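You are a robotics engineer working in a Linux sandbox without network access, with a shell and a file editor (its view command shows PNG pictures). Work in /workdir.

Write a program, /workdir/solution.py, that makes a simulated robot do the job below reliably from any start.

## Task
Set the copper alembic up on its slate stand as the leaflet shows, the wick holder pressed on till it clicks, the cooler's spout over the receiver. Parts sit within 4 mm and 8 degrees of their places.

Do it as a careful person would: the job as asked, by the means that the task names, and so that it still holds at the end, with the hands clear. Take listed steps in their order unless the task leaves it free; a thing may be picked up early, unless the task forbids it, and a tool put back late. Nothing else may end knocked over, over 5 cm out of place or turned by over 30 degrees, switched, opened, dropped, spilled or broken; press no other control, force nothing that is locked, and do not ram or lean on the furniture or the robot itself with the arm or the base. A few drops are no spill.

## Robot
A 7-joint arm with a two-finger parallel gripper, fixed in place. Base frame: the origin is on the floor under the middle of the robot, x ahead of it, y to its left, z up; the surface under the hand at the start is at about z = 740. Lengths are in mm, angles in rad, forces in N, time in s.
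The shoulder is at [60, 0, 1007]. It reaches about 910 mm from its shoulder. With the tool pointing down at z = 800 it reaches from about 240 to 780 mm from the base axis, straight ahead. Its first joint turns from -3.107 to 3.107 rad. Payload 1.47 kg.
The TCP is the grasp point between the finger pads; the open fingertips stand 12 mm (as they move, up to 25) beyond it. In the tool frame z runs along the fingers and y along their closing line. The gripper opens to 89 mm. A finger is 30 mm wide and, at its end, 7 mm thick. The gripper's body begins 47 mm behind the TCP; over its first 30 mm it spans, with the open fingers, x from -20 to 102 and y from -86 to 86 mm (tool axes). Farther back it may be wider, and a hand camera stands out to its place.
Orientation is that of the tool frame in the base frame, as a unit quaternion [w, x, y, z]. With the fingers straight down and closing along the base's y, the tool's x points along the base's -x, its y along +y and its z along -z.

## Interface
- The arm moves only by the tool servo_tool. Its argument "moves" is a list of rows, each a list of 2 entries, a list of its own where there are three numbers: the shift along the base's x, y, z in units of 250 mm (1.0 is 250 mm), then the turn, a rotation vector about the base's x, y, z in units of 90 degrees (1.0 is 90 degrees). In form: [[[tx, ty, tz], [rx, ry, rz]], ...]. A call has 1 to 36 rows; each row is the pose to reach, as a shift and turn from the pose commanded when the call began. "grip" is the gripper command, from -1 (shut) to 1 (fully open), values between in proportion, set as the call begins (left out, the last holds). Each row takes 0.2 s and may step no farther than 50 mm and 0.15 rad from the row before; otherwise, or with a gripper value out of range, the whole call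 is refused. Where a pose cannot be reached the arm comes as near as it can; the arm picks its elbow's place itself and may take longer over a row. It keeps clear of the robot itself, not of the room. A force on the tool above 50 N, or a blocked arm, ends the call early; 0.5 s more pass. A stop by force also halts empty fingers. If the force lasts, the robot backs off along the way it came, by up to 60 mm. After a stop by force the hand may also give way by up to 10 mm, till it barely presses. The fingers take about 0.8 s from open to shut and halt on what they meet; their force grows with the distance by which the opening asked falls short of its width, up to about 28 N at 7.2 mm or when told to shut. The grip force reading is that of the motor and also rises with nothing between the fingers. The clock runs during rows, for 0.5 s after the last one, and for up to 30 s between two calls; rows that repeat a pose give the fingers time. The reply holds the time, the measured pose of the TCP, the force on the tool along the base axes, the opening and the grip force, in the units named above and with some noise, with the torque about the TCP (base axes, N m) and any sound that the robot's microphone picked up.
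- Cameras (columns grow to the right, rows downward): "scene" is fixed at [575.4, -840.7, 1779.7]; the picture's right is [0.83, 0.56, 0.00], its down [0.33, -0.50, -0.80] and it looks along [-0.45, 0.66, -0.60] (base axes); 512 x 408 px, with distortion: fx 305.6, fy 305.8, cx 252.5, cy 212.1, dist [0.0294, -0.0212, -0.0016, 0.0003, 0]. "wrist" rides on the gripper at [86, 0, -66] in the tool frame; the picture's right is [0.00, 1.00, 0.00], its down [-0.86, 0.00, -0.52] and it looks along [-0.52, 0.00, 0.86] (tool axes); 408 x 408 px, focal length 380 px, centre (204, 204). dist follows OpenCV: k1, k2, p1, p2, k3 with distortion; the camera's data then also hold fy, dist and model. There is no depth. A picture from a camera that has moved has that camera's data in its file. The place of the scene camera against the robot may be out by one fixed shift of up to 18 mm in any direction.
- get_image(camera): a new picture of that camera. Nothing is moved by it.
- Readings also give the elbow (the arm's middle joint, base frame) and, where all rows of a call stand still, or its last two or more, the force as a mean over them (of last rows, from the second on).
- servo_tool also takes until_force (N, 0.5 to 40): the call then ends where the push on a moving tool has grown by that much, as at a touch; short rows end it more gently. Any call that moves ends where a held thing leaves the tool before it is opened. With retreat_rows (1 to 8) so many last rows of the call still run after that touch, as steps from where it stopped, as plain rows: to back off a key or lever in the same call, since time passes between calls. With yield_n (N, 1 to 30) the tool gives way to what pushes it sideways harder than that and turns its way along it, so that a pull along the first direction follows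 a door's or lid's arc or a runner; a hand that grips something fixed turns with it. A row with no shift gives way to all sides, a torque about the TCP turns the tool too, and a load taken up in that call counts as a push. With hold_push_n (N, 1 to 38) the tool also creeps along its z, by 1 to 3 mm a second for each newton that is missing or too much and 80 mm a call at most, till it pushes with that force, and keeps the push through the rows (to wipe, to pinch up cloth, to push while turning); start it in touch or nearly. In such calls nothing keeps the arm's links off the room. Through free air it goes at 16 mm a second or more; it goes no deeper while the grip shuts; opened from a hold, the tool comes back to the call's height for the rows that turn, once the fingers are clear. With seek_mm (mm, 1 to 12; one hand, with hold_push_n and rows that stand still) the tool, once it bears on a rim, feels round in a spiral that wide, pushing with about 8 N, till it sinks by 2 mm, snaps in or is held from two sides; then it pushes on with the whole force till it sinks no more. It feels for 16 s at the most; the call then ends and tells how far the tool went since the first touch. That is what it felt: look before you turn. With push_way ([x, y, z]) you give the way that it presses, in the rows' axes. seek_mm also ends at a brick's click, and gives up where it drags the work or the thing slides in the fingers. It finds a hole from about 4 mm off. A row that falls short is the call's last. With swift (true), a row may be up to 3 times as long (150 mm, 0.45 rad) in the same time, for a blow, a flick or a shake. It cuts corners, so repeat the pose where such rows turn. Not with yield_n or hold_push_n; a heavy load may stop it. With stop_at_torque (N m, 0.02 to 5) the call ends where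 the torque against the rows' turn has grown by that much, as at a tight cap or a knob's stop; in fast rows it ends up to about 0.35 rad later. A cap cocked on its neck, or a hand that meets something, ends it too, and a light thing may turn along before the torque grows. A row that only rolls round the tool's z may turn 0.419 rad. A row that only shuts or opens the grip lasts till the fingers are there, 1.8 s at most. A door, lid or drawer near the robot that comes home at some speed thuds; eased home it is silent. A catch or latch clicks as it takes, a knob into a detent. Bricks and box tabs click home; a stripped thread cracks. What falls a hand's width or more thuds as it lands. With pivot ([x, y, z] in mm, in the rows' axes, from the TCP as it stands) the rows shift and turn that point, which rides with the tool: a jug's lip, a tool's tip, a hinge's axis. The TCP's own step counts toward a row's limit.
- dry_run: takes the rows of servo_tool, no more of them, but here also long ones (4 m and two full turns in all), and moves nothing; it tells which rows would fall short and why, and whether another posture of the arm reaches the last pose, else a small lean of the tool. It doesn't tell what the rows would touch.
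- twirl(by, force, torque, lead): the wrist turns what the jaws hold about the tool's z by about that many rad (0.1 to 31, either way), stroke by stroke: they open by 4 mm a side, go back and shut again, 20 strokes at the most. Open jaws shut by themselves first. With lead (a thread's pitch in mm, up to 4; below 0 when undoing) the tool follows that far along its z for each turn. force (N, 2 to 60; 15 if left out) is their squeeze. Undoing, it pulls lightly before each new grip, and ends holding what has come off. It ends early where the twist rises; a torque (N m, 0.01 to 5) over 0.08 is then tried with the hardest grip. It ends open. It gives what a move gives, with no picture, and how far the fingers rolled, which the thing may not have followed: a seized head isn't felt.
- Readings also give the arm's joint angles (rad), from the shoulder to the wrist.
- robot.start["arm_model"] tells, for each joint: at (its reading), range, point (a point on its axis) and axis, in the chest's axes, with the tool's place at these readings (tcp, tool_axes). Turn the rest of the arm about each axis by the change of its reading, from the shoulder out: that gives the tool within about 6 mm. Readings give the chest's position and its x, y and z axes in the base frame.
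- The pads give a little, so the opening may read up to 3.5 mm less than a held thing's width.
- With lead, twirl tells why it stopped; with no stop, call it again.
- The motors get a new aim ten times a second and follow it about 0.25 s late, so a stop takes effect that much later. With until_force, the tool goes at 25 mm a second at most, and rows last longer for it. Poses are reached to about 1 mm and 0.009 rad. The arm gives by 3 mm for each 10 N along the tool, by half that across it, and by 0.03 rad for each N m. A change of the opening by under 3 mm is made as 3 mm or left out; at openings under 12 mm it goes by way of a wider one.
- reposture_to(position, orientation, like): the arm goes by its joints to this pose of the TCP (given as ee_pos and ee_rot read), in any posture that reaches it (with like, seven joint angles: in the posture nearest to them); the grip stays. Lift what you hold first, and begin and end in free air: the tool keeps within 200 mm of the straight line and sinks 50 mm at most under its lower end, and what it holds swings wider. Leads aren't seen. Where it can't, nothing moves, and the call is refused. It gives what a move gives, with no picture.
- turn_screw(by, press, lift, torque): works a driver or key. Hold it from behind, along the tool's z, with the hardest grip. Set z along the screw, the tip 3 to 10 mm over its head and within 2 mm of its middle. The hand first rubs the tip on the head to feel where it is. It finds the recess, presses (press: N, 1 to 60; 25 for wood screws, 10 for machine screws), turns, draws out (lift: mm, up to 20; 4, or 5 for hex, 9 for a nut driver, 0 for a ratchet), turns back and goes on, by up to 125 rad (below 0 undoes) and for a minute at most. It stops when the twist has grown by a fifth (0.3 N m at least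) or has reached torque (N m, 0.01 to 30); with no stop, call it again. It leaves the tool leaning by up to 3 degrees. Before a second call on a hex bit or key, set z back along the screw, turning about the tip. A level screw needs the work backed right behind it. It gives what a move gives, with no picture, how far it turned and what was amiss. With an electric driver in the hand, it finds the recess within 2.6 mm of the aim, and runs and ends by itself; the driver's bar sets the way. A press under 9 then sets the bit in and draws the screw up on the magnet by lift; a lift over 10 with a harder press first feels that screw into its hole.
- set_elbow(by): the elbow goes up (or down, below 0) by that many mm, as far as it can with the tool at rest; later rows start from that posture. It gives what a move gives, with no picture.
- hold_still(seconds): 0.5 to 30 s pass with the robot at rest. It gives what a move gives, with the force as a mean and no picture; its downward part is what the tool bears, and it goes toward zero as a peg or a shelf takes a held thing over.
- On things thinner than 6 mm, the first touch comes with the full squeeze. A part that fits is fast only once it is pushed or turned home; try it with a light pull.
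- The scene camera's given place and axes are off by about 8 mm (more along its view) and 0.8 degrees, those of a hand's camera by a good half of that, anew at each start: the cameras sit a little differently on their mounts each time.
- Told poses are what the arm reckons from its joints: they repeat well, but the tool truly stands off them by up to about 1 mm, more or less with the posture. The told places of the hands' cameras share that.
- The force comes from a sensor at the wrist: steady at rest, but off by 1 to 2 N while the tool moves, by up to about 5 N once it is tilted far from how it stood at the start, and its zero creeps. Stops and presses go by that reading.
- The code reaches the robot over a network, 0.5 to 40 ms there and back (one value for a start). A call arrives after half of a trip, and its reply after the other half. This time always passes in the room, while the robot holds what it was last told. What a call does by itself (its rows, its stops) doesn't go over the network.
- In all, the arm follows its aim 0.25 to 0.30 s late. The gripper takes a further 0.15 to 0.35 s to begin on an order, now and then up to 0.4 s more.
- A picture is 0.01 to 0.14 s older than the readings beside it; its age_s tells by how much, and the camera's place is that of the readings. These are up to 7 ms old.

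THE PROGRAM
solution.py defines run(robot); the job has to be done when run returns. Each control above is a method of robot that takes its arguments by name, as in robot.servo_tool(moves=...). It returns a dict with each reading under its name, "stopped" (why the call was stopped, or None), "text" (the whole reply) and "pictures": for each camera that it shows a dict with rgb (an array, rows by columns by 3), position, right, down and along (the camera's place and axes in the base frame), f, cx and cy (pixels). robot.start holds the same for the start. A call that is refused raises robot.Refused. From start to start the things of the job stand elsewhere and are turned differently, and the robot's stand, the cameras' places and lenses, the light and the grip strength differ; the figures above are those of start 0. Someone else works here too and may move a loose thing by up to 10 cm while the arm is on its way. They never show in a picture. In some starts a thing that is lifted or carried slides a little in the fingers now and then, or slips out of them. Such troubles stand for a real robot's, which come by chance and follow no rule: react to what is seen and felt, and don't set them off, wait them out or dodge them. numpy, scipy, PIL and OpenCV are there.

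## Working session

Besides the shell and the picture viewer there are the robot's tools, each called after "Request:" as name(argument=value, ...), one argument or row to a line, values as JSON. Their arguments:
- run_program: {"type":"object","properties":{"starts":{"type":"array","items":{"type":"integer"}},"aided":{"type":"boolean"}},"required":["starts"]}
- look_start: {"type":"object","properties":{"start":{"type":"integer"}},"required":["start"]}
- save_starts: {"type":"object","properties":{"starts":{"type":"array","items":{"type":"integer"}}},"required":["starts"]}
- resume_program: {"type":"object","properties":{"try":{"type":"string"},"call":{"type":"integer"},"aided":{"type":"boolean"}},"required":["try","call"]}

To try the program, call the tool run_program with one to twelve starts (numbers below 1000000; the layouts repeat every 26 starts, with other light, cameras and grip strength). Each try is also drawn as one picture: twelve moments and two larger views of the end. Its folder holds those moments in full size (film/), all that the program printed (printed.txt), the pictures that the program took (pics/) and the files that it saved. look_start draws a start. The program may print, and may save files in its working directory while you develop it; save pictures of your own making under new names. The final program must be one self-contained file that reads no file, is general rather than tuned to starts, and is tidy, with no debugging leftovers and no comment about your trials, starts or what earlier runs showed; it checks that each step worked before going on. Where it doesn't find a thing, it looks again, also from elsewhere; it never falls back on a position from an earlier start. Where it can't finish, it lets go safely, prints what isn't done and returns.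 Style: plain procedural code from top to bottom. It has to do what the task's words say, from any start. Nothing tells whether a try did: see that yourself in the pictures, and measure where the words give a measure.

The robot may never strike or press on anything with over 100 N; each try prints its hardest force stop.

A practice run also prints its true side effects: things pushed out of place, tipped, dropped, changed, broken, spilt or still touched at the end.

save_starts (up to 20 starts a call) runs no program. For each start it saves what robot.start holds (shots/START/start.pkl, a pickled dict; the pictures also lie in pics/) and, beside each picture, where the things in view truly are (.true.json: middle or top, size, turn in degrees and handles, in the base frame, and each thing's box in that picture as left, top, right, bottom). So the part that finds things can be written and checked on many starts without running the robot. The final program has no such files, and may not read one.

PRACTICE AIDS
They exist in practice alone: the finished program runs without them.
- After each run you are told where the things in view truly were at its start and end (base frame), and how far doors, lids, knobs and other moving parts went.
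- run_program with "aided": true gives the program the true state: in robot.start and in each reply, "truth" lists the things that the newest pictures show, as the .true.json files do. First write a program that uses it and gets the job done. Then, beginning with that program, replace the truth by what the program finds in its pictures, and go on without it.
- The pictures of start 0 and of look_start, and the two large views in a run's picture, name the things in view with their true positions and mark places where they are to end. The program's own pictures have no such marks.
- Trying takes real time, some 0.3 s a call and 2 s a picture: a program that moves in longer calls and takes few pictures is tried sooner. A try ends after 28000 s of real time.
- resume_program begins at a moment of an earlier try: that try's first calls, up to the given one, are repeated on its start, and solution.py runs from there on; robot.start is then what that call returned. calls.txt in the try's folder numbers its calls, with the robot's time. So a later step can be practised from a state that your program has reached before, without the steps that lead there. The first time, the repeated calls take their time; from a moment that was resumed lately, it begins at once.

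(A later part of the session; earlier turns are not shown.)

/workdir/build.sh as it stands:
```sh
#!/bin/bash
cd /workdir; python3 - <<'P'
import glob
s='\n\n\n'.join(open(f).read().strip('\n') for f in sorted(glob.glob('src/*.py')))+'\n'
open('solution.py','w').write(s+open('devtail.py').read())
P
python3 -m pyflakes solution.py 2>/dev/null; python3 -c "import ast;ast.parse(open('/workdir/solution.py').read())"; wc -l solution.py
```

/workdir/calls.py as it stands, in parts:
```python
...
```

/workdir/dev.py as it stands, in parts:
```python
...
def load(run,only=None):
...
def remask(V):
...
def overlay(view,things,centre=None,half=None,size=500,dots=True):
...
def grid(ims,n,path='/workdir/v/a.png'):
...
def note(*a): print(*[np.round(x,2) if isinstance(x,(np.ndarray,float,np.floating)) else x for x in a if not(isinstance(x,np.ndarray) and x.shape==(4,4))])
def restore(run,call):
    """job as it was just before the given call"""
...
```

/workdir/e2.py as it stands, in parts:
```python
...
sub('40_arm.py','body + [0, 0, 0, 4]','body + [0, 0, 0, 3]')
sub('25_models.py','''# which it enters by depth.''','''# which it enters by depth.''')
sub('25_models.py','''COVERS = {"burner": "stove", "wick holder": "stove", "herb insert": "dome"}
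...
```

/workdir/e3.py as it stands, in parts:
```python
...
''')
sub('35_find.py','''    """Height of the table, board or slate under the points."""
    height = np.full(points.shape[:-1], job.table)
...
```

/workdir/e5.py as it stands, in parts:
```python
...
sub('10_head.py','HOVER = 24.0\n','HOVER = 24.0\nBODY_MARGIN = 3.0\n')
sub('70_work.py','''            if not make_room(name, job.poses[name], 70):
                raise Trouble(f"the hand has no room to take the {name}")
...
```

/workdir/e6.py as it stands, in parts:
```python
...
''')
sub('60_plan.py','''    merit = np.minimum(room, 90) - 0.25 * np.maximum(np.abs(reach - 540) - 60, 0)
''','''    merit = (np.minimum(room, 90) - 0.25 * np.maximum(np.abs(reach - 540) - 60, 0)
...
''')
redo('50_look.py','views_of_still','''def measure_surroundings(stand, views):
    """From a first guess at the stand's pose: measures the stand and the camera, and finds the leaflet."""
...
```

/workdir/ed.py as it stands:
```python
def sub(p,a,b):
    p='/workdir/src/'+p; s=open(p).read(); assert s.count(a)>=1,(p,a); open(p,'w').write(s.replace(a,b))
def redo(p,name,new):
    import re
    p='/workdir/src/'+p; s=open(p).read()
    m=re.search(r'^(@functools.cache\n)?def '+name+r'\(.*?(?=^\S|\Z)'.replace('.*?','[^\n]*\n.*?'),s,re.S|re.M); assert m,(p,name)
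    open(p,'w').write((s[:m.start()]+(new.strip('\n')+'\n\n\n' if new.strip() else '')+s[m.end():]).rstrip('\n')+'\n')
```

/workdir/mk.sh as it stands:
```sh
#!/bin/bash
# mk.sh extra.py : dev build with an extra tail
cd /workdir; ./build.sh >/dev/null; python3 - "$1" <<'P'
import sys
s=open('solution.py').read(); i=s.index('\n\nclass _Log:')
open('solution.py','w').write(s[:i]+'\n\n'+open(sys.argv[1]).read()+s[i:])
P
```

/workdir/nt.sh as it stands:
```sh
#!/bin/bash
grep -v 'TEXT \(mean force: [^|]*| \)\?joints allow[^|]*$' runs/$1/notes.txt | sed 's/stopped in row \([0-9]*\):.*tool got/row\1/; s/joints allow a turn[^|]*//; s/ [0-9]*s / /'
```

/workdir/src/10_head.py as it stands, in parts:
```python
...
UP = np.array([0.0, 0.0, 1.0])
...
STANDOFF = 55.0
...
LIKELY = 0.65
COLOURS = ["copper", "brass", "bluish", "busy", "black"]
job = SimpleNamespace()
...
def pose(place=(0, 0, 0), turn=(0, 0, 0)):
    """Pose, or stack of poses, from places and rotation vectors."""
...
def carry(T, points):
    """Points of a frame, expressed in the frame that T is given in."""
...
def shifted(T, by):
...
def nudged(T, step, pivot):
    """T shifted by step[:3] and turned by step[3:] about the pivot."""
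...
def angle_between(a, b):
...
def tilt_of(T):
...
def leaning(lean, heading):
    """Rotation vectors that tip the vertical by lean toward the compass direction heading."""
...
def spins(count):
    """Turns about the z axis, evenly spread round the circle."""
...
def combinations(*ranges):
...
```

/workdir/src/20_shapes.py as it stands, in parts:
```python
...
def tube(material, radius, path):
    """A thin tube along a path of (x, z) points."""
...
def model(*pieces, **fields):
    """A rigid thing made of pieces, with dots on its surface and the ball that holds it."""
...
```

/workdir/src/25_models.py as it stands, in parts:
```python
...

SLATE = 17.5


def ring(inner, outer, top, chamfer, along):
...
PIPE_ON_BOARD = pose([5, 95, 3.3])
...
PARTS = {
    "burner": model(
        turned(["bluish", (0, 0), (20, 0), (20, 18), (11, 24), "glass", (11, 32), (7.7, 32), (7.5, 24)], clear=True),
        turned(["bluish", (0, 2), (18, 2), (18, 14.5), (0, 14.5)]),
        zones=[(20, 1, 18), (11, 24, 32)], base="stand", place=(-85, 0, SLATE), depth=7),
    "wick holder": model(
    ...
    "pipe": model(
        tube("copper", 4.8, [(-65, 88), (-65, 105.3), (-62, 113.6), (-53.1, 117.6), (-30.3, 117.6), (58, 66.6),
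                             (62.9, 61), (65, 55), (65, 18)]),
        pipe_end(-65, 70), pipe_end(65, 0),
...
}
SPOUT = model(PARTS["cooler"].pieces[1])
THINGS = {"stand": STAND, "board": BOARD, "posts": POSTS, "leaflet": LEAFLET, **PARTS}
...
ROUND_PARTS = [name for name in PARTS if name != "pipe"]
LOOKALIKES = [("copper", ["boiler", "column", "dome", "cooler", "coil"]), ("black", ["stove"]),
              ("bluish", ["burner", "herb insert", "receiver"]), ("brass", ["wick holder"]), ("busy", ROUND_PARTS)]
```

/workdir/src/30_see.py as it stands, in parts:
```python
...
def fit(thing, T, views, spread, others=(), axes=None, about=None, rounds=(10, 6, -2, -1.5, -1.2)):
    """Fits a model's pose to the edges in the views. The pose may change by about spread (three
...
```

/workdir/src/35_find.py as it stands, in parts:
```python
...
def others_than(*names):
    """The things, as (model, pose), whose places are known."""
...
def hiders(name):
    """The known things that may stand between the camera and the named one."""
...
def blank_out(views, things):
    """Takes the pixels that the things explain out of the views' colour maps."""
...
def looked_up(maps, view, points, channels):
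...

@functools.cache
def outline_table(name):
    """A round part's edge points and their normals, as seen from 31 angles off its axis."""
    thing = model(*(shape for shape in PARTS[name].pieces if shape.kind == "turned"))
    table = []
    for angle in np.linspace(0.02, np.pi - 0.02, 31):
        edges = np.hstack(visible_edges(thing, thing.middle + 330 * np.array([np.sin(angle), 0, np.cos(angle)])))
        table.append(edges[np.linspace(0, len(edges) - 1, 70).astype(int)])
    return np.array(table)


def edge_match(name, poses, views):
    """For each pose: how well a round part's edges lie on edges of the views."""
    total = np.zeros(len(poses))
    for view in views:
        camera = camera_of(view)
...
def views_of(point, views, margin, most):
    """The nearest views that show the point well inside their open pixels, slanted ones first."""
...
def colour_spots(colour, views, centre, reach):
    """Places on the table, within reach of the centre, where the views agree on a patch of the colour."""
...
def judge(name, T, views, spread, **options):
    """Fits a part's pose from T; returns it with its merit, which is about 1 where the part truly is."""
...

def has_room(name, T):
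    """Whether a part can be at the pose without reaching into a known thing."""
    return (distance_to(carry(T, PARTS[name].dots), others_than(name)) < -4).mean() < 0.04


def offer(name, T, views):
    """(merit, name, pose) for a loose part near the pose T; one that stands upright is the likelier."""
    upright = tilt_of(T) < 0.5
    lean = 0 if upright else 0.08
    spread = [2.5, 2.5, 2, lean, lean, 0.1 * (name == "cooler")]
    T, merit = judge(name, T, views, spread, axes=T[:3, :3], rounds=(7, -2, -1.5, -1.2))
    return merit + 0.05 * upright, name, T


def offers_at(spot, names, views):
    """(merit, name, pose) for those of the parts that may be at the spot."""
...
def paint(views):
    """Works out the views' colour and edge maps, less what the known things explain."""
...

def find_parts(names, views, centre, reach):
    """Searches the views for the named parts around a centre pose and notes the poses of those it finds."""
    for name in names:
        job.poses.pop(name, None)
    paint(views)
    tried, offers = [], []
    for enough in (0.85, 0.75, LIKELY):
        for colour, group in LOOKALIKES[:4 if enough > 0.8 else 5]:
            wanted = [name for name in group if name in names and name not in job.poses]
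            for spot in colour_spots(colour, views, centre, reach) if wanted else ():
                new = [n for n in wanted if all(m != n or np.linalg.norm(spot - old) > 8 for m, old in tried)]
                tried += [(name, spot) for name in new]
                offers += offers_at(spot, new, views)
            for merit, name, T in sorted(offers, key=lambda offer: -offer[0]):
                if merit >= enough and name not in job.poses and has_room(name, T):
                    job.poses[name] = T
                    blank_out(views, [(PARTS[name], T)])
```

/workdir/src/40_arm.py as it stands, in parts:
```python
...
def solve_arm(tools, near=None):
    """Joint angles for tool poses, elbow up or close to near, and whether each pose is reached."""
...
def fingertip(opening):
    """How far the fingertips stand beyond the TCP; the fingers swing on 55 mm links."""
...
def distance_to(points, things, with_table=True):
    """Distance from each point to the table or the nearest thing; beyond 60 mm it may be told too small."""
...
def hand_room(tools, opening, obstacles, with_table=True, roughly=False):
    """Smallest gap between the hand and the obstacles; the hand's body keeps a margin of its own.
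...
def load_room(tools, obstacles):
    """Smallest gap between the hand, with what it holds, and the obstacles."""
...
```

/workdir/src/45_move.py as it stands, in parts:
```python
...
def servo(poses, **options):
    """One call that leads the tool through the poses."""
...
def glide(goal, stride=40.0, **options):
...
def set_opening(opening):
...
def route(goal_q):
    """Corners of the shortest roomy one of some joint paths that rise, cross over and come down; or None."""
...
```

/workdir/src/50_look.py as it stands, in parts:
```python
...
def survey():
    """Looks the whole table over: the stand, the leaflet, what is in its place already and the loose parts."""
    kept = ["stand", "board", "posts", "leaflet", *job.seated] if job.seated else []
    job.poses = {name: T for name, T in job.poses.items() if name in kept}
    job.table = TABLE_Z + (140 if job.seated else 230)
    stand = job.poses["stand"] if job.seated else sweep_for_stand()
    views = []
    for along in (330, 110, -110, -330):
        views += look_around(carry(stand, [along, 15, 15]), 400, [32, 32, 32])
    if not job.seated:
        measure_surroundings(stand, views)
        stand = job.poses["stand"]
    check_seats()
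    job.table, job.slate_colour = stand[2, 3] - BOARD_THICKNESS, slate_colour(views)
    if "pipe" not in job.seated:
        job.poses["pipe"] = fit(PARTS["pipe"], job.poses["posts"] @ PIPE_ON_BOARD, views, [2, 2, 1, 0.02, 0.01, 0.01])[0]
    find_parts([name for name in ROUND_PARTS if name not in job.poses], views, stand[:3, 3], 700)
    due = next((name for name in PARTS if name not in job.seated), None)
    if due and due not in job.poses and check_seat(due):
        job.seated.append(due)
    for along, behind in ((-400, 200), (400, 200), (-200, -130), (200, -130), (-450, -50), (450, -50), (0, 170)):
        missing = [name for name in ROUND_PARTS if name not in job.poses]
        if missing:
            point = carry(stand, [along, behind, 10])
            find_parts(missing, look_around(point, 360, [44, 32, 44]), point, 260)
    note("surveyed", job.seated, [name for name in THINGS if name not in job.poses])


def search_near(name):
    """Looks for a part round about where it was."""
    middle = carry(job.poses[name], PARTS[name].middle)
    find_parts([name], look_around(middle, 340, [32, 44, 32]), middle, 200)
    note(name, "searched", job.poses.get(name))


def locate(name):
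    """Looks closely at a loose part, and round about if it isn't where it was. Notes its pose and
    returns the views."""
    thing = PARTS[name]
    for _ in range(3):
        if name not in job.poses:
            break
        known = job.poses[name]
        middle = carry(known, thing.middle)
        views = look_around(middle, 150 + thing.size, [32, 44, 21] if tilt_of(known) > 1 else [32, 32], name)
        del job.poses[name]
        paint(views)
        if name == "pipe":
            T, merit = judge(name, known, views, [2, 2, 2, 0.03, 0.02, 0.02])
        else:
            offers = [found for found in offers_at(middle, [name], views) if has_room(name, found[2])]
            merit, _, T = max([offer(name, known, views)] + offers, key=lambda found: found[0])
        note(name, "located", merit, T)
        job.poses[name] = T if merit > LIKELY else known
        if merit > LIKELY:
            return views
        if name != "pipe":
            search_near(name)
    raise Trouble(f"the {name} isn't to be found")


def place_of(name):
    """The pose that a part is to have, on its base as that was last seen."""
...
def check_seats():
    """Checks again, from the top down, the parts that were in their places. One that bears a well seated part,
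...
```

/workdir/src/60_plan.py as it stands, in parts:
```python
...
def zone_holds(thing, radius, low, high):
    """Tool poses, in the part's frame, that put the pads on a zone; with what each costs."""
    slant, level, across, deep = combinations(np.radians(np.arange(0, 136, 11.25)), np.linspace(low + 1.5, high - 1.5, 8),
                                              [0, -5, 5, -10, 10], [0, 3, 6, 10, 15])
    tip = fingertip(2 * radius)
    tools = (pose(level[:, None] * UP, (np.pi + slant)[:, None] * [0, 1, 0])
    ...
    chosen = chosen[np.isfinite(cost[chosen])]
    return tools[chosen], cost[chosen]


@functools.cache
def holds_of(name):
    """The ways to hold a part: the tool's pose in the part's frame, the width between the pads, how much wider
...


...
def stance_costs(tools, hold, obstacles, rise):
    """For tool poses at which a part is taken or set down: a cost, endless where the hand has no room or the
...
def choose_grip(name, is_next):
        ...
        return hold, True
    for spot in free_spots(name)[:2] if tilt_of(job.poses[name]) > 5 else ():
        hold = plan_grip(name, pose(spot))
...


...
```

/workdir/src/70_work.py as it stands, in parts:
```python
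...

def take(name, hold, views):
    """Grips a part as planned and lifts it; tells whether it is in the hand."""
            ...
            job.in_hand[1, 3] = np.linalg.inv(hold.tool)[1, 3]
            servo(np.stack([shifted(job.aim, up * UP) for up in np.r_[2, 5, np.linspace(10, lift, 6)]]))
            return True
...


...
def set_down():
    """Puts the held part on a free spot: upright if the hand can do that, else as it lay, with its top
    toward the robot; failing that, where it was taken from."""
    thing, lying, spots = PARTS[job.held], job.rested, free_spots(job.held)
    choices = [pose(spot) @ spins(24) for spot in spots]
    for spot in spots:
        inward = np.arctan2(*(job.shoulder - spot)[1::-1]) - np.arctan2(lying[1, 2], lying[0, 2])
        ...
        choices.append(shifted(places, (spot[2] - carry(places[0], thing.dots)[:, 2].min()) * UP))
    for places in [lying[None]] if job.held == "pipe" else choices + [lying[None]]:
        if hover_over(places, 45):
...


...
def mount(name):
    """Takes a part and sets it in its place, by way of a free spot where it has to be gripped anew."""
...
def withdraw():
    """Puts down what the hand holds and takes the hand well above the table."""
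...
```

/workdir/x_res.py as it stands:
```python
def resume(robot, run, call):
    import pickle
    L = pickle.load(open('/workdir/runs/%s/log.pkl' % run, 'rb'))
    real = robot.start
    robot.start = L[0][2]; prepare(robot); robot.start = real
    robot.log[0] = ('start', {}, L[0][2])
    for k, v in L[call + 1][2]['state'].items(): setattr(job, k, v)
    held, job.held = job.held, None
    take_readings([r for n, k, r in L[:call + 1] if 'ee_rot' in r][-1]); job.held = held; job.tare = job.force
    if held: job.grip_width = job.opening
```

```bash
cd /workdir; cat > e7.py <<'P'
exec(open('ed.py').read())
sub('25_models.py','''SPOUT = model(''','''# The pipe's straight stretches, each with its z axis along the tube: the slanted one and the long leg.
PIPE_SLANT, PIPE_SLANT_LENGTH = pose([-30.3, 0, 117.6], [0, np.radians(120), 0]), 102
PIPE_LEG = pose([65, 0, 18])
SPOUT = model(''')
redo('35_find.py','find_parts','''
def pipe_offers(views):
    """(merit, name, pose) for the pipe however it lies. Its slanted stretch is laid between two points at
    which the views agree on copper, and the pipe is rolled about that stretch."""
    corner, count = job.poses["board"] @ pose([-540, -225, -8]), np.array([217, 114, 66])
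    share = np.zeros(count, np.float32)
    layer = carry(corner, 5.0 * np.stack(combinations(range(count[0]), range(count[1]), [0]), 1))
    for level in range(count[2]):
        votes = np.array([looked_up(view.colours, view, layer + 5 * level * UP, COLOURS.index("copper"))
                          for view in views])
        share[..., level] = (votes.sum(0) / ((votes != 0).sum(0) + 1.5)).reshape(count[:2])
    points = 5.0 * np.argwhere(share > 0.45)
    points = np.random.default_rng(0).permutation(points[distance_to(carry(corner, points), others_than()) > 0])[:300]
    i, j = np.nonzero(np.abs(np.linalg.norm(points[:, None] - points, axis=2) - PIPE_SLANT_LENGTH) < 3)
    ways = points[j] - points[i]
    laid = pose(points[i], leaning(angle_between(ways, UP), np.arctan2(ways[:, 1], ways[:, 0])))
    poses = (laid[:, None] @ (spins(36) @ np.linalg.inv(PIPE_SLANT))).reshape(-1, 4, 4)
    match = np.zeros(len(poses))
    for centre in PARTS["pipe"].pieces[0].centres[::4]:
        match += ndimage.map_coordinates(share, carry(poses, centre).T / 5, order=1, cval=-1)
    offers = []
    for T in corner @ poses[np.argsort(-match)[:6]]:
        near = views_of(carry(T, PARTS["pipe"].middle), views, 40, 4)
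        if len(near) > 1:
            T = fit(PARTS["pipe"], T, near, [3, 3, 3, 0.06, 0.06, 0.06], hiders("pipe"))[0]
            offers.append(offer("pipe", T, near))
    return offers


def accept(offers, enough, views):
    """Notes the poses of the best offers that have enough merit and don't clash."""
    for merit, name, T in sorted(offers, key=lambda found: -found[0]):
        if merit >= enough and name not in job.poses and has_room(name, T):
            job.poses[name] = T
            blank_out(views, [(PARTS[name], T)])


def find_parts(names, views, centre, reach):
    """Searches the views for the named parts around a centre and notes the poses of those it finds."""
    for name in names:
        job.poses.pop(name, None)
    paint(views)
    if "pipe" in names:
        accept([offer("pipe", job.poses["posts"] @ PIPE_ON_BOARD, views)], LIKELY, views)
    tried, offers = [], []
    for enough in (0.85, 0.75, LIKELY):
        for colour, group in LOOKALIKES[:4 if enough > 0.8 else 5]:
            wanted = [name for name in group if name in names and name not in job.poses]
            for spot in colour_spots(colour, views, centre, reach) if wanted else ():
                new = [n for n in wanted if all(m != n or np.linalg.norm(spot - old) > 8 for m, old in tried)]
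                tried += [(name, spot) for name in new]
                offers += offers_at(spot, new, views)
            accept(offers, enough, views)
    if "pipe" in names and "pipe" not in job.poses:
        accept(pipe_offers(views), LIKELY, views)
''')
redo('35_find.py','offer','''
def offer(name, T, views):
    """(merit, name, pose) for a loose part near the pose T; one that stands upright is the likelier."""
    upright = tilt_of(T) < 0.5
    lean = 0 if upright else 0.08
    spread = [2, 2, 2, 0.03, 0.02, 0.02] if name == "pipe" else [2.5, 2.5, 2, lean, lean, 0.1 * (name == "cooler")]
    T, merit = judge(name, T, views, spread, axes=T[:3, :3], rounds=(7, -2, -1.5, -1.2))
    return merit + 0.05 * upright, name, T
''')
P
python3 e7.py; cat > t10.py <<'P'
exec(open('dev.py').read())
ims=[]
for s in sys.argv[1:]:
    V,T=load('030_start'+s); V=V[-15:]; st=V[-1].state
    for k,v in st.items(): setattr(job,k,v)
    job.table=job.poses['stand'][2,3]-12; remask(V)
    tr=[v.truth['pipe'] for v in V if 'pipe' in v.truth][-1]
    for views in (V[:12],V[12:]):
        job.poses.pop('pipe',None); paint(views); t=time.process_time()
        o0=offer('pipe',job.poses['posts']@PIPE_ON_BOARD,views)
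        O=pipe_offers(views)
        m,_,X=max(O,key=lambda o:o[0]) if O else (0,0,np.eye(4))
        print(s,'posts %.2f'%o0[0],(o0[2]-job.poses['posts']@PIPE_ON_BOARD)[:3,3],[round(o[0],2) for o in O],carry(X,[0,0,61.2]),tr['middle'],'tilt %.1f'%tilt_of(X),has_room('pipe',X),'%.1fs'%(time.process_time()-t))
    ims.append(overlay(V[-2],[(PARTS['pipe'],X)],size=380))
grid(ims,4)
P
OMP_NUM_THREADS=1 python3 t10.py 0 2 4 5 6 7 8
```

```text
Traceback (most recent call last):
  File "/workdir/t10.py", line 13, in <module>
    print(s,'posts %.2f'%o0[0],(o0[2]-job.poses['posts']@PIPE_ON_BOARD)[:3,3],[round(o[0],2) for o in O],carry(X,[0,0,61.2]),tr['middle'],'tilt %.1f'%tilt_of(X),has_room('pipe',X),'%.1fs'%(time.process_time()-t))
                                                                                                                             ~~^^^^^^^^^^
KeyError: 'middle'
```

```bash
cd /workdir; sed -i "s/tr\['middle'\]/[v for k,v in tr.items() if k.startswith(('mid','top','pos'))]/" t10.py; OMP_NUM_THREADS=1 python3 t10.py 0 2 4 5 6 7 8
```

```text
0 posts 0.70 [-1.35  2.98  0.6 ] [np.float64(1.06), np.float64(1.06), np.float64(1.06), np.float64(1.06), np.float64(1.07), np.float64(1.06)] [474.48 416.08 829.08] [] tilt 0.1 True 1.6s
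0 posts 0.70 [-0.42  2.96 -1.19] [np.float64(1.04), np.float64(1.04), np.float64(1.04), np.float64(1.04), np.float64(1.04), np.float64(1.04)] [474.49 415.9  829.16] [] tilt 0.3 True 0.8s
2 posts 0.19 [-1.1  -1.61 -1.69] [np.float64(0.89), np.float64(0.88), np.float64(0.89), np.float64(0.89), np.float64(0.58), np.float64(0.88)] [472.28 428.48 778.43] [] tilt 83.4 True 1.6s
2 posts 0.16 [-1.45  3.65 -1.63] [np.float64(0.66), np.float64(0.6), np.float64(0.56), np.float64(0.44), np.float64(0.63), np.float64(0.61)] [472.78 426.78 773.01] [] tilt 73.8 True 0.9s
4 posts 0.24 [-2.84  1.14 -2.48] [np.float64(0.89), np.float64(0.9), np.float64(0.77), np.float64(0.87), np.float64(0.88), np.float64(0.9)] [510.07 333.63 774.28] [] tilt 89.1 True 1.7s
4 posts 0.20 [-2.04  0.24 -2.37] [np.float64(0.85), np.float64(0.82), np.float64(0.64), np.float64(0.79), np.float64(0.86), np.float64(0.85)] [509.72 334.04 775.46] [] tilt 89.2 True 0.9s
5 posts 0.50 [-2.94 -0.4   1.05] [np.float64(0.54), np.float64(0.87), np.float64(0.87), np.float64(0.87), np.float64(0.59), np.float64(0.91)] [436.24 436.62 829.98] [] tilt 0.3 True 1.5s
5 posts 0.50 [ 4.46 -2.87  5.16] [np.float64(0.49), np.float64(0.5), np.float64(0.88), np.float64(0.55), np.float64(0.49), np.float64(0.67)] [435.54 435.51 830.35] [] tilt 1.9 True 0.9s
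6 posts 0.71 [ 3.73 -2.06  1.69] [np.float64(0.92), np.float64(0.92), np.float64(0.92), np.float64(0.87), np.float64(0.92), np.float64(0.82)] [548.42 407.73 828.68] [] tilt 0.1 True 1.8s
6 posts 0.66 [ 2.25 -0.11 -3.02] [np.float64(0.5), np.float64(0.85), np.float64(0.9), np.float64(0.65), np.float64(0.62), np.float64(0.48)] [548.56 408.28 829.3 ] [] tilt 0.0 True 0.8s
7 posts 0.56 [ 2.12 -4.67 -0.74] [] [ 0.   0.  61.2] [] tilt 0.0 False 0.8s
7 posts 0.43 [-1.3  -0.94  2.45] [np.float64(0.9), np.float64(0.9), np.float64(0.9), np.float64(0.9), np.float64(0.9), np.float64(0.9)] [576.5  293.19 828.16] [] tilt 2.6 True 0.9s
8 posts 0.84 [ 0.59 -6.74  6.56] [np.float64(0.83), np.float64(0.83), np.float64(0.83), np.float64(0.82), np.float64(0.82), np.float64(0.83)] [472.74 480.75 823.25] [] tilt 6.8 False 1.7s
8 posts 0.87 [-0.44 -6.86  5.47] [np.float64(0.86), np.float64(0.86), np.float64(0.86), np.float64(0.86), np.float64(0.87), np.float64(0.87)] [473.07 480.71 822.83] [] tilt 6.8 False 0.8s
```

```bash
cd /workdir; cat > e7.py <<'P'
exec(open('ed.py').read())
redo('35_find.py','has_room','''
def has_room(name, T):
    """Whether a part can be at the pose without reaching into a known thing; the pipe's ends may."""
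    depths = -distance_to(carry(T, PARTS[name].dots[:130 if name == "pipe" else None]), others_than(name))
    return (depths > 4).mean() < 0.04
''')
sub('60_plan.py','''    return tools[chosen], cost[chosen]
''','''    return np.r_[tools[chosen], tools[chosen] @ spins(2)[1]], np.tile(cost[chosen], 2)


def pipe_holds():
    """Tool poses, in the pipe's frame, all round its straight stretches; with what each costs. The best is
    from above, near its middle, with the camera toward the long leg."""
    frames = np.r_[PIPE_SLANT @ pose(np.array([[20], [41], [62], [83]]) * UP), [PIPE_LEG @ pose(16 * UP)]]
    frame, roll, slant, deep, side = combinations(range(5), range(24), np.radians(np.arange(-45, 46, 15)), [4, 7, 12],
                                                  [0, 1])
    tools = (frames[frame] @ spins(24)[roll] @ pose(turn=(np.pi / 2 + slant)[:, None] * [0, 1, 0])
             @ pose((deep - fingertip(2 * PIPE_RADIUS))[:, None] * UP) @ spins(2)[side])
    cost = 0.3 * np.abs(frame - 1) + 0.1 * (12 - deep) + 1.5 * (tools[:, 0, 0] < -0.1)
    downward = tools[:, 2, 2] < 0.02
    return tools[downward], cost[downward]
''')
redo('60_plan.py','holds_of','''
@functools.cache
def holds_of(name):
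    """The ways to hold a part: the tool's pose in the part's frame, the width between the pads, how much wider
    the fingers stand while they come and go, and a cost."""
    thing, holds = PARTS[name], []
    zones = [(zone[0], *zone_holds(thing, *zone)) for zone in thing.zones]
    for radius, tools, costs in zones or [(PIPE_RADIUS, *pipe_holds())]:
        for gape, extra in ((17, 0), (9, 0.5)):
            room = np.min([hand_room(tools @ pose(-back * UP), 2 * radius + gape, [(thing, pose())], False)
                           for back in (0, 14, 30, STANDOFF)], 0)
            holds += [SimpleNamespace(tool=tool, width=2 * radius, gape=gape, cost=cost + extra)
                      for tool, cost in zip(tools[room > 1], costs[room > 1])]
    return holds
''')
sub('25_models.py','SLATE = 17.5\n','SLATE = 17.5\nPIPE_RADIUS = 4.8\n')
sub('25_models.py','''        tube("copper", 4.8, [(-65, 88), (-65, 105.3), (-62, 113.6), (-53.1, 117.6), (-30.3, 117.6), (58, 66.6),
                             (62.9, 61), (65, 55), (65, 18)]),''','''        tube("copper", PIPE_RADIUS, [(-65, 88), (-65, 105.3), (-62, 113.6), (-53.1, 117.6), (-30.3, 117.6),
                                     (58, 66.6), (62.9, 61), (65, 55), (65, 18)]),''')
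sub('60_plan.py','''if tilt_of(job.poses[name]) > 5 else ():''','''if tilt_of(job.poses[name]) > 5 and name != "pipe" else ():''')
sub('70_work.py','''    choices = [pose(spot) @ spins(24) for spot in spots]
''','''    if job.held == "pipe":
        choices = [lying[None]] if tilt_of(lying) < 10 else []
    else:
        choices = [pose(spot) @ spins(24) for spot in spots]
''')
sub('70_work.py','''in [lying[None]] if job.held == "pipe" else choices + [lying[None]]:''','''in choices + [lying[None]]:''')
sub('70_work.py','''"""Puts the held part on a free spot: upright if the hand can do that, else as it lay, with its top
    toward the robot; failing that, where it was taken from."""''','''"""Puts the held part on a free spot: upright if the hand can do that, else as it lay, with its top
    toward the robot; failing that, where it was taken from. The pipe stands only where it stood."""''')
sub('50_look.py','''    if "pipe" not in job.seated:
        job.poses["pipe"] = fit(PARTS["pipe"], job.poses["posts"] @ PIPE_ON_BOARD, views, [2, 2, 1, 0.02, 0.01, 0.01])[0]
    find_parts([name for name in ROUND_PARTS if''','''    find_parts([name for name in PARTS if''')
sub('50_look.py','''missing = [name for name in ROUND_PARTS if''','''missing = [name for name in PARTS if''')
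sub('50_look.py','''point, 260)
''','''point, 260)
    job.poses.setdefault("pipe", job.poses["posts"] @ PIPE_ON_BOARD)
''')
sub('50_look.py','''        if name == "pipe":
            T, merit = judge(name, known, views, [2, 2, 2, 0.03, 0.02, 0.02])
        else:
            offers = [found for found in offers_at(middle, [name], views) if has_room(name, found[2])]
            merit, _, T = max([offer(name, known, views)] + offers, key=lambda found: found[0])
''','''        offers = pipe_offers(views) if name == "pipe" else offers_at(middle, [name], views)
        offers = [offer(name, known, views)] + [found for found in offers if has_room(name, found[2])]
        merit, _, T = max(offers, key=lambda found: found[0])
''')
sub('50_look.py','''        if name != "pipe":
            search_near(name)
''','''        search_near(name)
''')
P
python3 e7.py; cat > t11.py <<'P'
exec(open('dev.py').read())
print(len(PARTS['pipe'].dots)); t=time.process_time(); job.margin=3; print(len(holds_of('pipe')),time.process_time()-t)
for run in ['020_start%d'%s for s in (29,30,36,37,38,39,41)]+['019_start%d'%s for s in (1,2,21,24,6,7)]+['016_start%d'%s for s in (14,5,8)]:
    V,T=load(run,lambda i:i<70); L=job.log
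    V=[v for v in V if not v.state['poses']][-13:-1] if 0 else [v for v in V if not v.state['poses']][-12:]
    st=[r['state'] for n,k,r in L if 'state' in r and r['state']['poses'] and 'coil' in r['state']['poses']][0]
    for k,v in st.items(): setattr(job,k,v)
    known=job.poses['pipe']; job.poses={k:v for k,v in job.poses.items() if k not in PARTS}; remask(V); paint(V)
    o=offer('pipe',job.poses['posts']@PIPE_ON_BOARD,V); print(run,len(V),'%.2f'%o[0],(o[2]-known)[:3,3],has_room('pipe',o[2]))
P
OMP_NUM_THREADS=1 python3 t11.py
```

```text
230
4886 1.3412948690000002
020_start29 12 0.97 [-0.09 -0.1  -0.03] True
020_start30 12 0.94 [-0.05 -0.12 -0.06] True
020_start36 12 0.94 [0.   0.1  0.05] True
020_start37 12 0.98 [-0.05 -0.08 -0.07] True
020_start38 12 0.87 [ 0.07  0.11 -0.03] True
020_start39 12 0.90 [-0.11 -0.16 -0.13] True
020_start41 12 0.84 [-0.02 -0.03  0.  ] True
019_start1 12 0.96 [-0.09 -0.07  0.  ] True
019_start2 12 0.95 [-0.06 -0.04 -0.04] True
019_start21 12 0.88 [-0.08 -0.05 -0.22] True
019_start24 12 0.97 [-0.12 -0.09 -0.  ] True
019_start6 12 0.89 [-0.06 -0.15 -0.04] True
019_start7 12 0.94 [ 0.07  0.15 -0.05] True
016_start14 12 0.87 [-0.49  0.42 -0.02] True
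016_start5 12 0.86 [ 0.11 -0.21 -0.18] True
016_start8 12 0.90 [ 0.14 -0.26 -0.16] True
```

```bash
cd /workdir; cat > e7.py <<'P'
exec(open('ed.py').read())
redo('35_find.py','has_room','''
def has_room(name, T):
    """Whether a part can be at the pose without reaching into a known thing; the pipe's ends may."""
    dots = PARTS[name].pieces[0].centres if name == "pipe" else PARTS[name].dots
    return (distance_to(carry(T, dots), others_than(name)) < -4).mean() < 0.04
''')
P
python3 e7.py; sed -n '396,400p' runs/020_start29/calls.txt; python3 calls.py 020_start29 396 400 | cut -c1-200
python3 - <<'P'
import pickle,sys
sys.path.insert(0,'.')
C=[('020_start29',398,'in'),('020_start30',358,'out'),('020_start38',343,'straight'),('020_start41',549,'straight')]
rows=[]
for r,c,m in C:
    L=pickle.load(open(f'runs/{r}/log.pkl','rb')); rows.append((r,c,m,list(L[c][2]['ee_pos'])));print(L[c][0],L[c+1][0])
open('x_drop.py','w').write(open('x_res.py').read()+'''
CASES=%r
def run(robot):
    r, c, mode, _ = min(CASES, key=lambda k: np.linalg.norm(np.array(k[3]) - robot.start["ee_pos"]))
    resume(robot, r, c)
    stand = job.poses["stand"]; note("case", r, mode, job.held, job.seated)
    lean = {"in": 0.35, "out": -0.35, "straight": 0.02}[mode]
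    glide(nudged(job.aim, np.r_[0, 0, 3, lean * stand[:3, 0]], job.aim[:3, 3] - 100 * UP), 10, until_force=6)
    name, job.held = job.held, None
    job.poses[name] = job.tool @ job.in_hand
    set_opening(job.grip_width + 6)
    withdraw()
    for _ in range(2):
        try:
            survey()
            for name in PARTS:
                if name not in job.seated:
                    mount(name)
            check_seats()
        except (Trouble, robot.Refused) as trouble:
            print(f"Trouble: {trouble}.")
            note("TROUBLE", trouble)
        withdraw()
        if len(job.seated) == len(PARTS):
            print("The alembic is set up.")
            return
'''%rows)
P
./mk.sh x_drop.py
```

```text
396 600.1 s servo_tool
397 601.4 s servo_tool
398 603.6 s servo_tool
399 603.6 s get_image
400 605.5 s reposture_to
396 9 ask [  0.01  -0.01 -35.00] [ 0  0  0] got [  0.00   0.00 -34.90] [ 0  0  0] F [-0.50 -0.70  0.20] o 29.5 {'until_force': 6} 
397 1 ask [ 0.00  0.00  0.00] [ 0  0  0] got [ 0.00  0.00  0.20] [ 0  0  0] F [-0.70 -0.80  0.20] o 10.0 {'grip': -1.0} 
398 8 ask [  0.00   0.00  45.00] [ 0  0  0] got [  0.20   0.20  45.90] [ 0  0  0] F [-0.40 -0.50 -0.40] o 10.0 {} 
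400 reposture_to [-0.28  0.22  0.35]
servo_tool get_image
servo_tool get_image
servo_tool get_image
reposture_to get_image
```

Request:
resume_program(
  try="020_start29",
  call=398,
  aided=true,
)

```text
start 29: the program ran to its end; ended at 847 s after 145 calls; force stops 0; side effects: none; picture: runs/031_start29/film.png
truly, at the start (base frame, mm): glass spirit burner middle [483.0, 183.0, 768.0], turned -4.0 degrees; slotted iron stove middle [368.0, 453.0, 784.0], turned -44.0 degrees; round copper boiler middle [267.0, 482.0, 793.0], turned -45.0 degrees; copper herb column middle [189.0, 392.0, 774.0], turned 162.0 degrees; packed herb insert middle [456.0, 516.0, 778.0], turned 13.0 degrees; copper onion dome middle [396.0, 602.0, 785.0], turned -93.0 degrees; blue banded receiver middle [667.0, 190.0, 777.0], turned 11.0 degrees; spouted copper cooler middle [401.0, 244.0, 789.0], turned 53.0 degrees; copper cooling coil middle [651.0, 19.0, 804.0], turned -128.0 degrees; swan neck pipe middle [580.0, 375.0, 817.0], turned -45.0 degrees; brass wick holder middle [505.0, 469.0, 763.0], turned 101.0 degrees; slate alembic stand middle [509.0, 311.0, 801.0], turned -45.0 degrees; alembic parts board middle [502.0, 304.0, 789.0], turned -45.0 degrees
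truly, at the end (base frame, mm): slotted iron stove middle [448.0, 371.0, 802.0], turned -59.0 degrees; round copper boiler middle [449.0, 371.0, 869.0], turned -75.0 degrees; copper herb column middle [449.0, 371.0, 929.0], turned 166.0 degrees; copper onion dome middle [450.0, 371.0, 982.0], turned -102.0 degrees; blue banded receiver middle [584.0, 237.0, 795.0], turned 85.0 degrees; spouted copper cooler middle [552.0, 269.0, 874.0], turned -45.0 degrees; copper cooling coil middle [541.0, 280.0, 893.0], turned -99.0 degrees; swan neck pipe middle [545.0, 368.0, 781.0], turned -11.0 degrees
Trouble: the pipe didn't go into its place.
Trouble: the pipe didn't go into its place.
```

```bash
cd /workdir; ./nt.sh 031_start29 | cut -c1-190; ls runs/031_start29
```

```text
0 case 020_start29 in pipe [burner wick holder stove boiler column herb insert dome receiver cooler coil]
37 coil checked 0.40 [-0.07 0.12 -0.34] 0.21 0
41 receiver checked 0.40 [0.06 0.11 0.30] 0.38 0
45 dome checked 0.42 [0.11 0.68 0.27] 0.27 0
45 surveyed [burner wick holder stove boiler column herb insert dome receiver cooler coil] []
54 pipe located 0.93 <[547.0 322.7 741.2] t47.5>
54 pipe plan True 1.79 9.6 17 <[567.5 385.9 817.4] t163.7> <[25.9 -6.2 97.6] t148.6>
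61 pipe before the grip 0.42 0.42 <[547.0 322.8 741.3] t47.5>
64 pipe gripped 10.0 9.6 [-0.40 -1.10 0.50]
66 pipe in hand 0.41 [-0.20 0.33 -0.21] [-0.14 -0.02 0.11]
66 TROUBLE the pipe didn't go into its place
68 pipe in hand 0.41 [0.01 0.09 -0.12] [-0.09 0.01 0.04]
71 pipe lowered True [-0.22 -0.02 0.03] [-0.20 -0.50 0.70] [-0.60 -0.70 -0.20]
107 coil checked 0.41 [0.25 -0.02 -0.29] 0.23 0
111 receiver checked 0.40 [0.09 0.19 -0.03] 0.34 0
115 dome checked 0.41 [-0.17 0.48 0.17] 0.29 0
115 surveyed [burner wick holder stove boiler column herb insert dome receiver cooler coil] []
124 pipe located 0.93 <[546.6 321.9 741.6] t48.3>
124 pipe plan True 1.83 9.6 17 <[567.7 386.1 816.8] t162.9> <[25.9 -6.2 97.6] t148.6>
129 pipe before the grip 0.43 0.42 <[546.7 321.9 741.7] t48.4>
132 pipe gripped 10.0 9.6 [-0.90 -1.30 0.50]
134 pipe in hand 0.40 [-0.33 0.07 -0.11] [-0.03 -0.05 0.07]
134 TROUBLE the pipe didn't go into its place
136 pipe in hand 0.41 [-0.05 -0.01 -0.04] [-0.01 -0.00 0.02]
139 pipe lowered True [-0.34 0.37 0.12] [-0.10 -0.70 1.20] [-0.70 -0.80 0.00]
calls.txt
film
film.png
log.pkl
notes.txt
pics
printed.txt
solution.py
```

View /workdir/runs/031_start29/film.png

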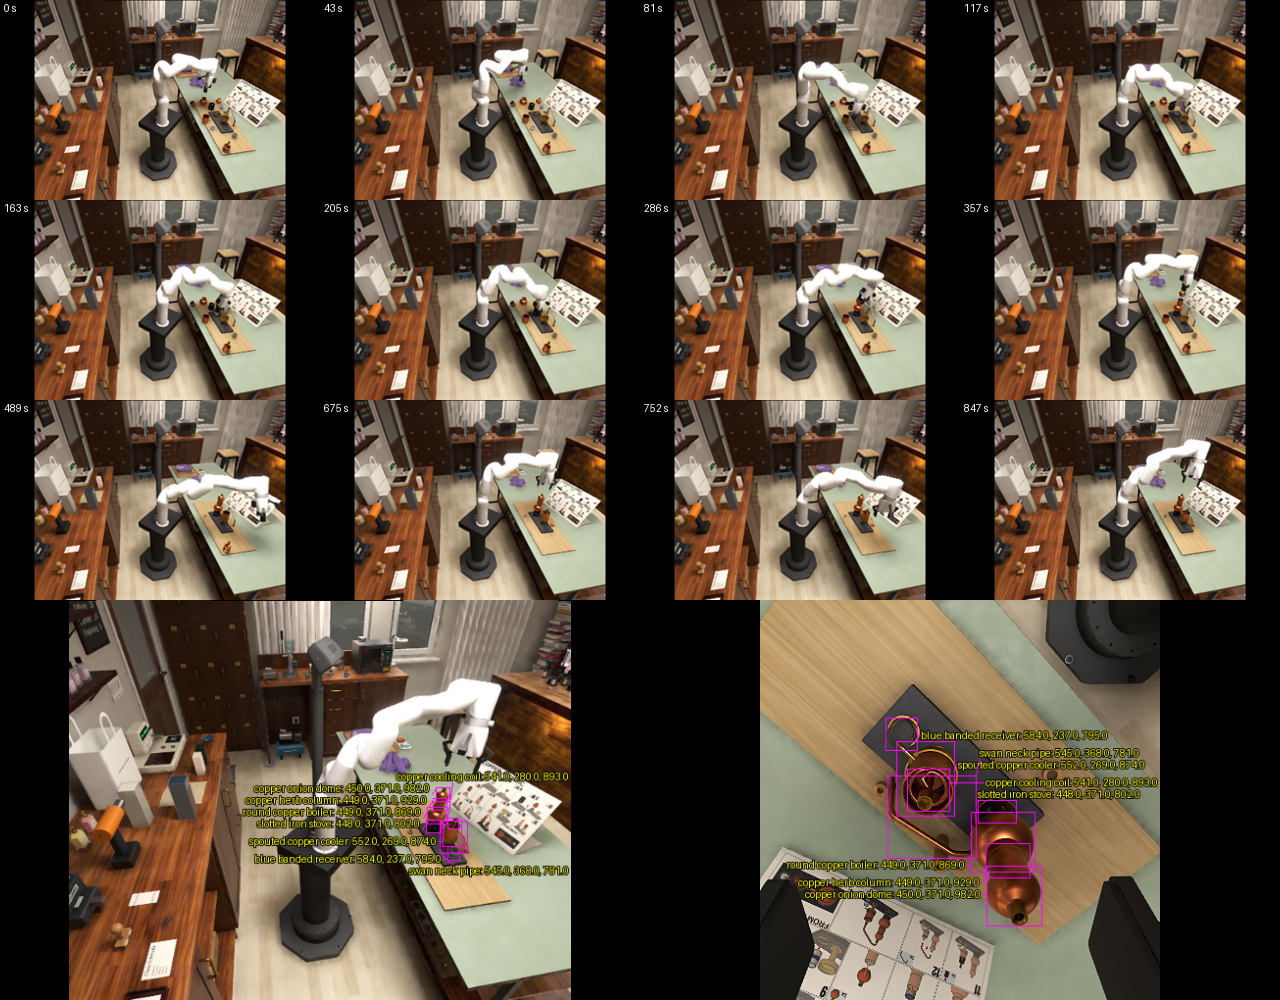

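```bash
cd /workdir; cat > p3.py <<'P'
exec(open('dev.py').read())
L0=pickle.load(open('runs/020_start29/log.pkl','rb'))
V=restore('031_start29',67); 
print(job.held, job.tool, job.q)
tools=place_of('pipe')[None]@np.linalg.inv(job.in_hand)
cost,q=stance_costs(tools,job.hold,others_than(),37); print(cost,q)
print('load room now',load_room(job.tool[None],others_than()))
for n,T in job.poses.items(): print(n, distance_to(carry(job.tool@job.in_hand,PARTS['pipe'].dots),[(THINGS[n],T)],False).min().round(1),end='; ')
for up in (0,10,20,40,60,100,150): print(up,load_room(shifted(job.tool,up*UP)[None],others_than()))
hover=shifted(tools[0],37*UP); gq=solve_arm(hover[None],q[0])[0][0]; print(gq, route(gq))
grid([overlay(v,[],size=450) for v in load('031_start29',lambda i:45<i<67)[0]][:6],3)
P
OMP_NUM_THREADS=1 python3 p3.py
```

```text
pipe [[  0.88  -0.48  -0.03 567.8 ]
 [ -0.47  -0.84  -0.28 386.2 ]
 [  0.11   0.26  -0.96 862.6 ]
 [  0.     0.     0.     1.  ]] [ 0.77  0.91 -0.09  0.97 -0.13  1.47  1.24]
[0.61] [[ 0.51 -0.08 -0.01  2.11  0.5   0.72  1.18]]
load room now [5.5]
stand 32.4; board 45.8; posts 12.8; leaflet 195.5; burner 28.2; wick holder 24.1; stove 5.5; boiler 5.7; column 61.1; herb insert 71.1; cooler 50.3; coil 55.2; receiver 52.5; dome 101.7; 0 [5.5]
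10 [-0.56]
20 [-4.47]
40 [-8.06]
60 [-2.92]
100 [10.06]
150 [5.59]
[ 0.51 -0.1  -0.02  2.03  0.46  0.82  1.23] None
```

View /workdir/v/a.png

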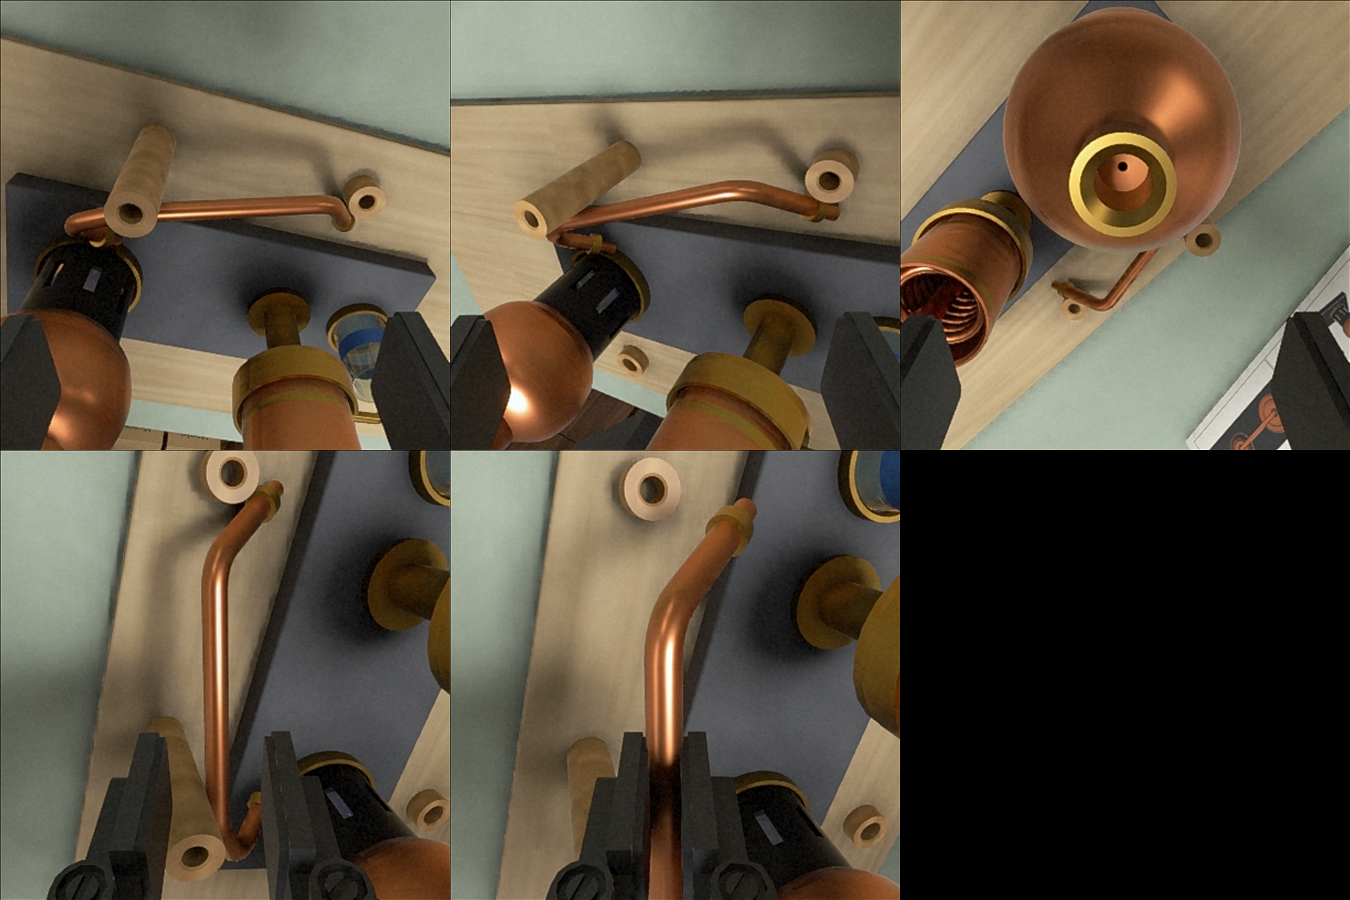

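```bash
cd /workdir; cat > e7.py <<'P'
exec(open('ed.py').read())
sub('70_work.py','''def take(name, hold, views):''','''def way_out(lift):
    """Tool poses that lift the held part clear: straight up or, from under something, partly sideways."""
    dots = carry(job.tool @ job.in_hand, PARTS[job.held].dots)
    obstacles = [other for other in others_than() if distance_to(dots, [other], False).min() > -2]
    in_socket = len(obstacles) < len(job.poses)
    height, length, heading = combinations([lift] if in_socket else [lift, 25, 10], [0, 20, 40, 70],
                                           np.arange(12) * np.pi / 6)
    rise, aside = height[:, None] * UP, length[:, None] * np.c_[np.cos(heading), np.sin(heading), 0 * heading]
    lifting = [share * rise for share in (0.05, 0.12, 0.25, 0.4, 0.55, 0.7, 0.85, 1)]
    sidestep = [rise + share * aside for share in (0.2, 0.4, 0.6, 0.8, 1)]
    onward = [rise + aside + up * UP for up in range(15, 150, 15)]
    ways = pose(np.stack(lifting + sidestep + onward, 1)) @ job.aim
    if load_room(ways[0, 2:], obstacles).min() > 5:
        return ways[0, :len(lifting)]
    room = load_room(ways.reshape(-1, 4, 4), obstacles).reshape(len(ways), -1)
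    lacking = np.maximum(np.r_[np.minimum(np.arange(1, 9), 5), [8] * (room.shape[1] - 8)] - room, 0)
    best = ((lacking ** 2).sum(1) + 0.1 * length + 0.1 * (lift - height)).argmin()
    note(job.held, "way out", height[best], length[best], room[best].min(), room[best, 8:].min(), room[0].min())
    return ways[best, :len(lifting + sidestep)]


def take(name, hold, views):''')
sub('70_work.py','''servo(np.stack([shifted(job.aim, up * UP) for up in np.r_[2, 5, np.linspace(10, lift, 6)]]))''','''servo(way_out(lift))''')
sub('70_work.py','''    lacking = np.maximum(np.r_[np.minimum(np.arange(1, 9), 5), [8] * (room.shape[1] - 8)] - room, 0)
''','''    lacking = np.maximum(np.minimum(1 + 0.7 * np.arange(room.shape[1]), 9) - room, 0)
''')
P
python3 e7.py; cat > p3.py <<'P'
exec(open('dev.py').read())
V=restore('031_start29',65); job.aim=job.tool
t=time.process_time(); w=way_out(45); print(time.process_time()-t); print(w[:,:3,3]-job.tool[:3,3], load_room(w,others_than()))
job.q=solve_arm(w[-1:],job.q)[0][0]; job.tool=w[-1]
tools=place_of('pipe')[None]@np.linalg.inv(job.in_hand)
cost,q=stance_costs(tools,job.hold,others_than(),37)
hover=shifted(tools[0],37*UP); gq=solve_arm(hover[None],q[0])[0][0]; print(route(gq))
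P
OMP_NUM_THREADS=1 python3 p3.py; ./mk.sh x_drop.py
```

```text
pipe way out 45 20 -0.75 8.71 -7.81
1.1652691499999999
[[ 0.    0.    2.25]
 [ 0.    0.    5.4 ]
 [ 0.    0.   11.25]
 [ 0.    0.   18.  ]
 [ 0.    0.   24.75]
 [ 0.    0.   31.5 ]
 [ 0.    0.   38.25]
 [ 0.    0.   45.  ]
 [ 4.    0.   45.  ]
 [ 8.    0.   45.  ]
 [12.    0.   45.  ]
 [16.    0.   45.  ]
 [20.    0.   45.  ]] [-0.75 -0.75 -0.25 -0.25 -0.25  0.5   5.5   5.5   8.71 11.45 12.75 12.3  10.36]
narrow route 8.06
[array([ 0.75,  1.  , -0.1 ,  0.81, -0.12,  1.53,  1.21]), array([ 0.51, -0.1 , -0.02,  2.03,  0.46,  0.82,  1.23])]
```

Request:
resume_program(
  try="020_start29",
  call=398,
  aided=true,
)

```text
start 29: the program ran to its end; ended at 765 s after 95 calls; force stops 0; side effects: none; picture: runs/032_start29/film.png
truly, at the start (base frame, mm): glass spirit burner middle [483.0, 183.0, 768.0], turned -4.0 degrees; slotted iron stove middle [368.0, 453.0, 784.0], turned -44.0 degrees; round copper boiler middle [267.0, 482.0, 793.0], turned -45.0 degrees; copper herb column middle [189.0, 392.0, 774.0], turned 162.0 degrees; packed herb insert middle [456.0, 516.0, 778.0], turned 13.0 degrees; copper onion dome middle [396.0, 602.0, 785.0], turned -93.0 degrees; blue banded receiver middle [667.0, 190.0, 777.0], turned 11.0 degrees; spouted copper cooler middle [401.0, 244.0, 789.0], turned 53.0 degrees; copper cooling coil middle [651.0, 19.0, 804.0], turned -128.0 degrees; swan neck pipe middle [580.0, 375.0, 817.0], turned -45.0 degrees; brass wick holder middle [505.0, 469.0, 763.0], turned 101.0 degrees; slate alembic stand middle [509.0, 311.0, 801.0], turned -45.0 degrees; alembic parts board middle [502.0, 304.0, 789.0], turned -45.0 degrees
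truly, at the end (base frame, mm): slotted iron stove middle [448.0, 371.0, 802.0], turned -59.0 degrees; round copper boiler middle [449.0, 371.0, 869.0], turned -75.0 degrees; copper herb column middle [449.0, 371.0, 929.0], turned 166.0 degrees; copper onion dome middle [450.0, 371.0, 982.0], turned -102.0 degrees; blue banded receiver middle [584.0, 237.0, 795.0], turned 85.0 degrees; spouted copper cooler middle [552.0, 269.0, 874.0], turned -45.0 degrees; copper cooling coil middle [542.0, 280.0, 893.0], turned -99.0 degrees; swan neck pipe middle [496.0, 326.0, 994.0], turned -45.0 degrees
The alembic is set up.
```

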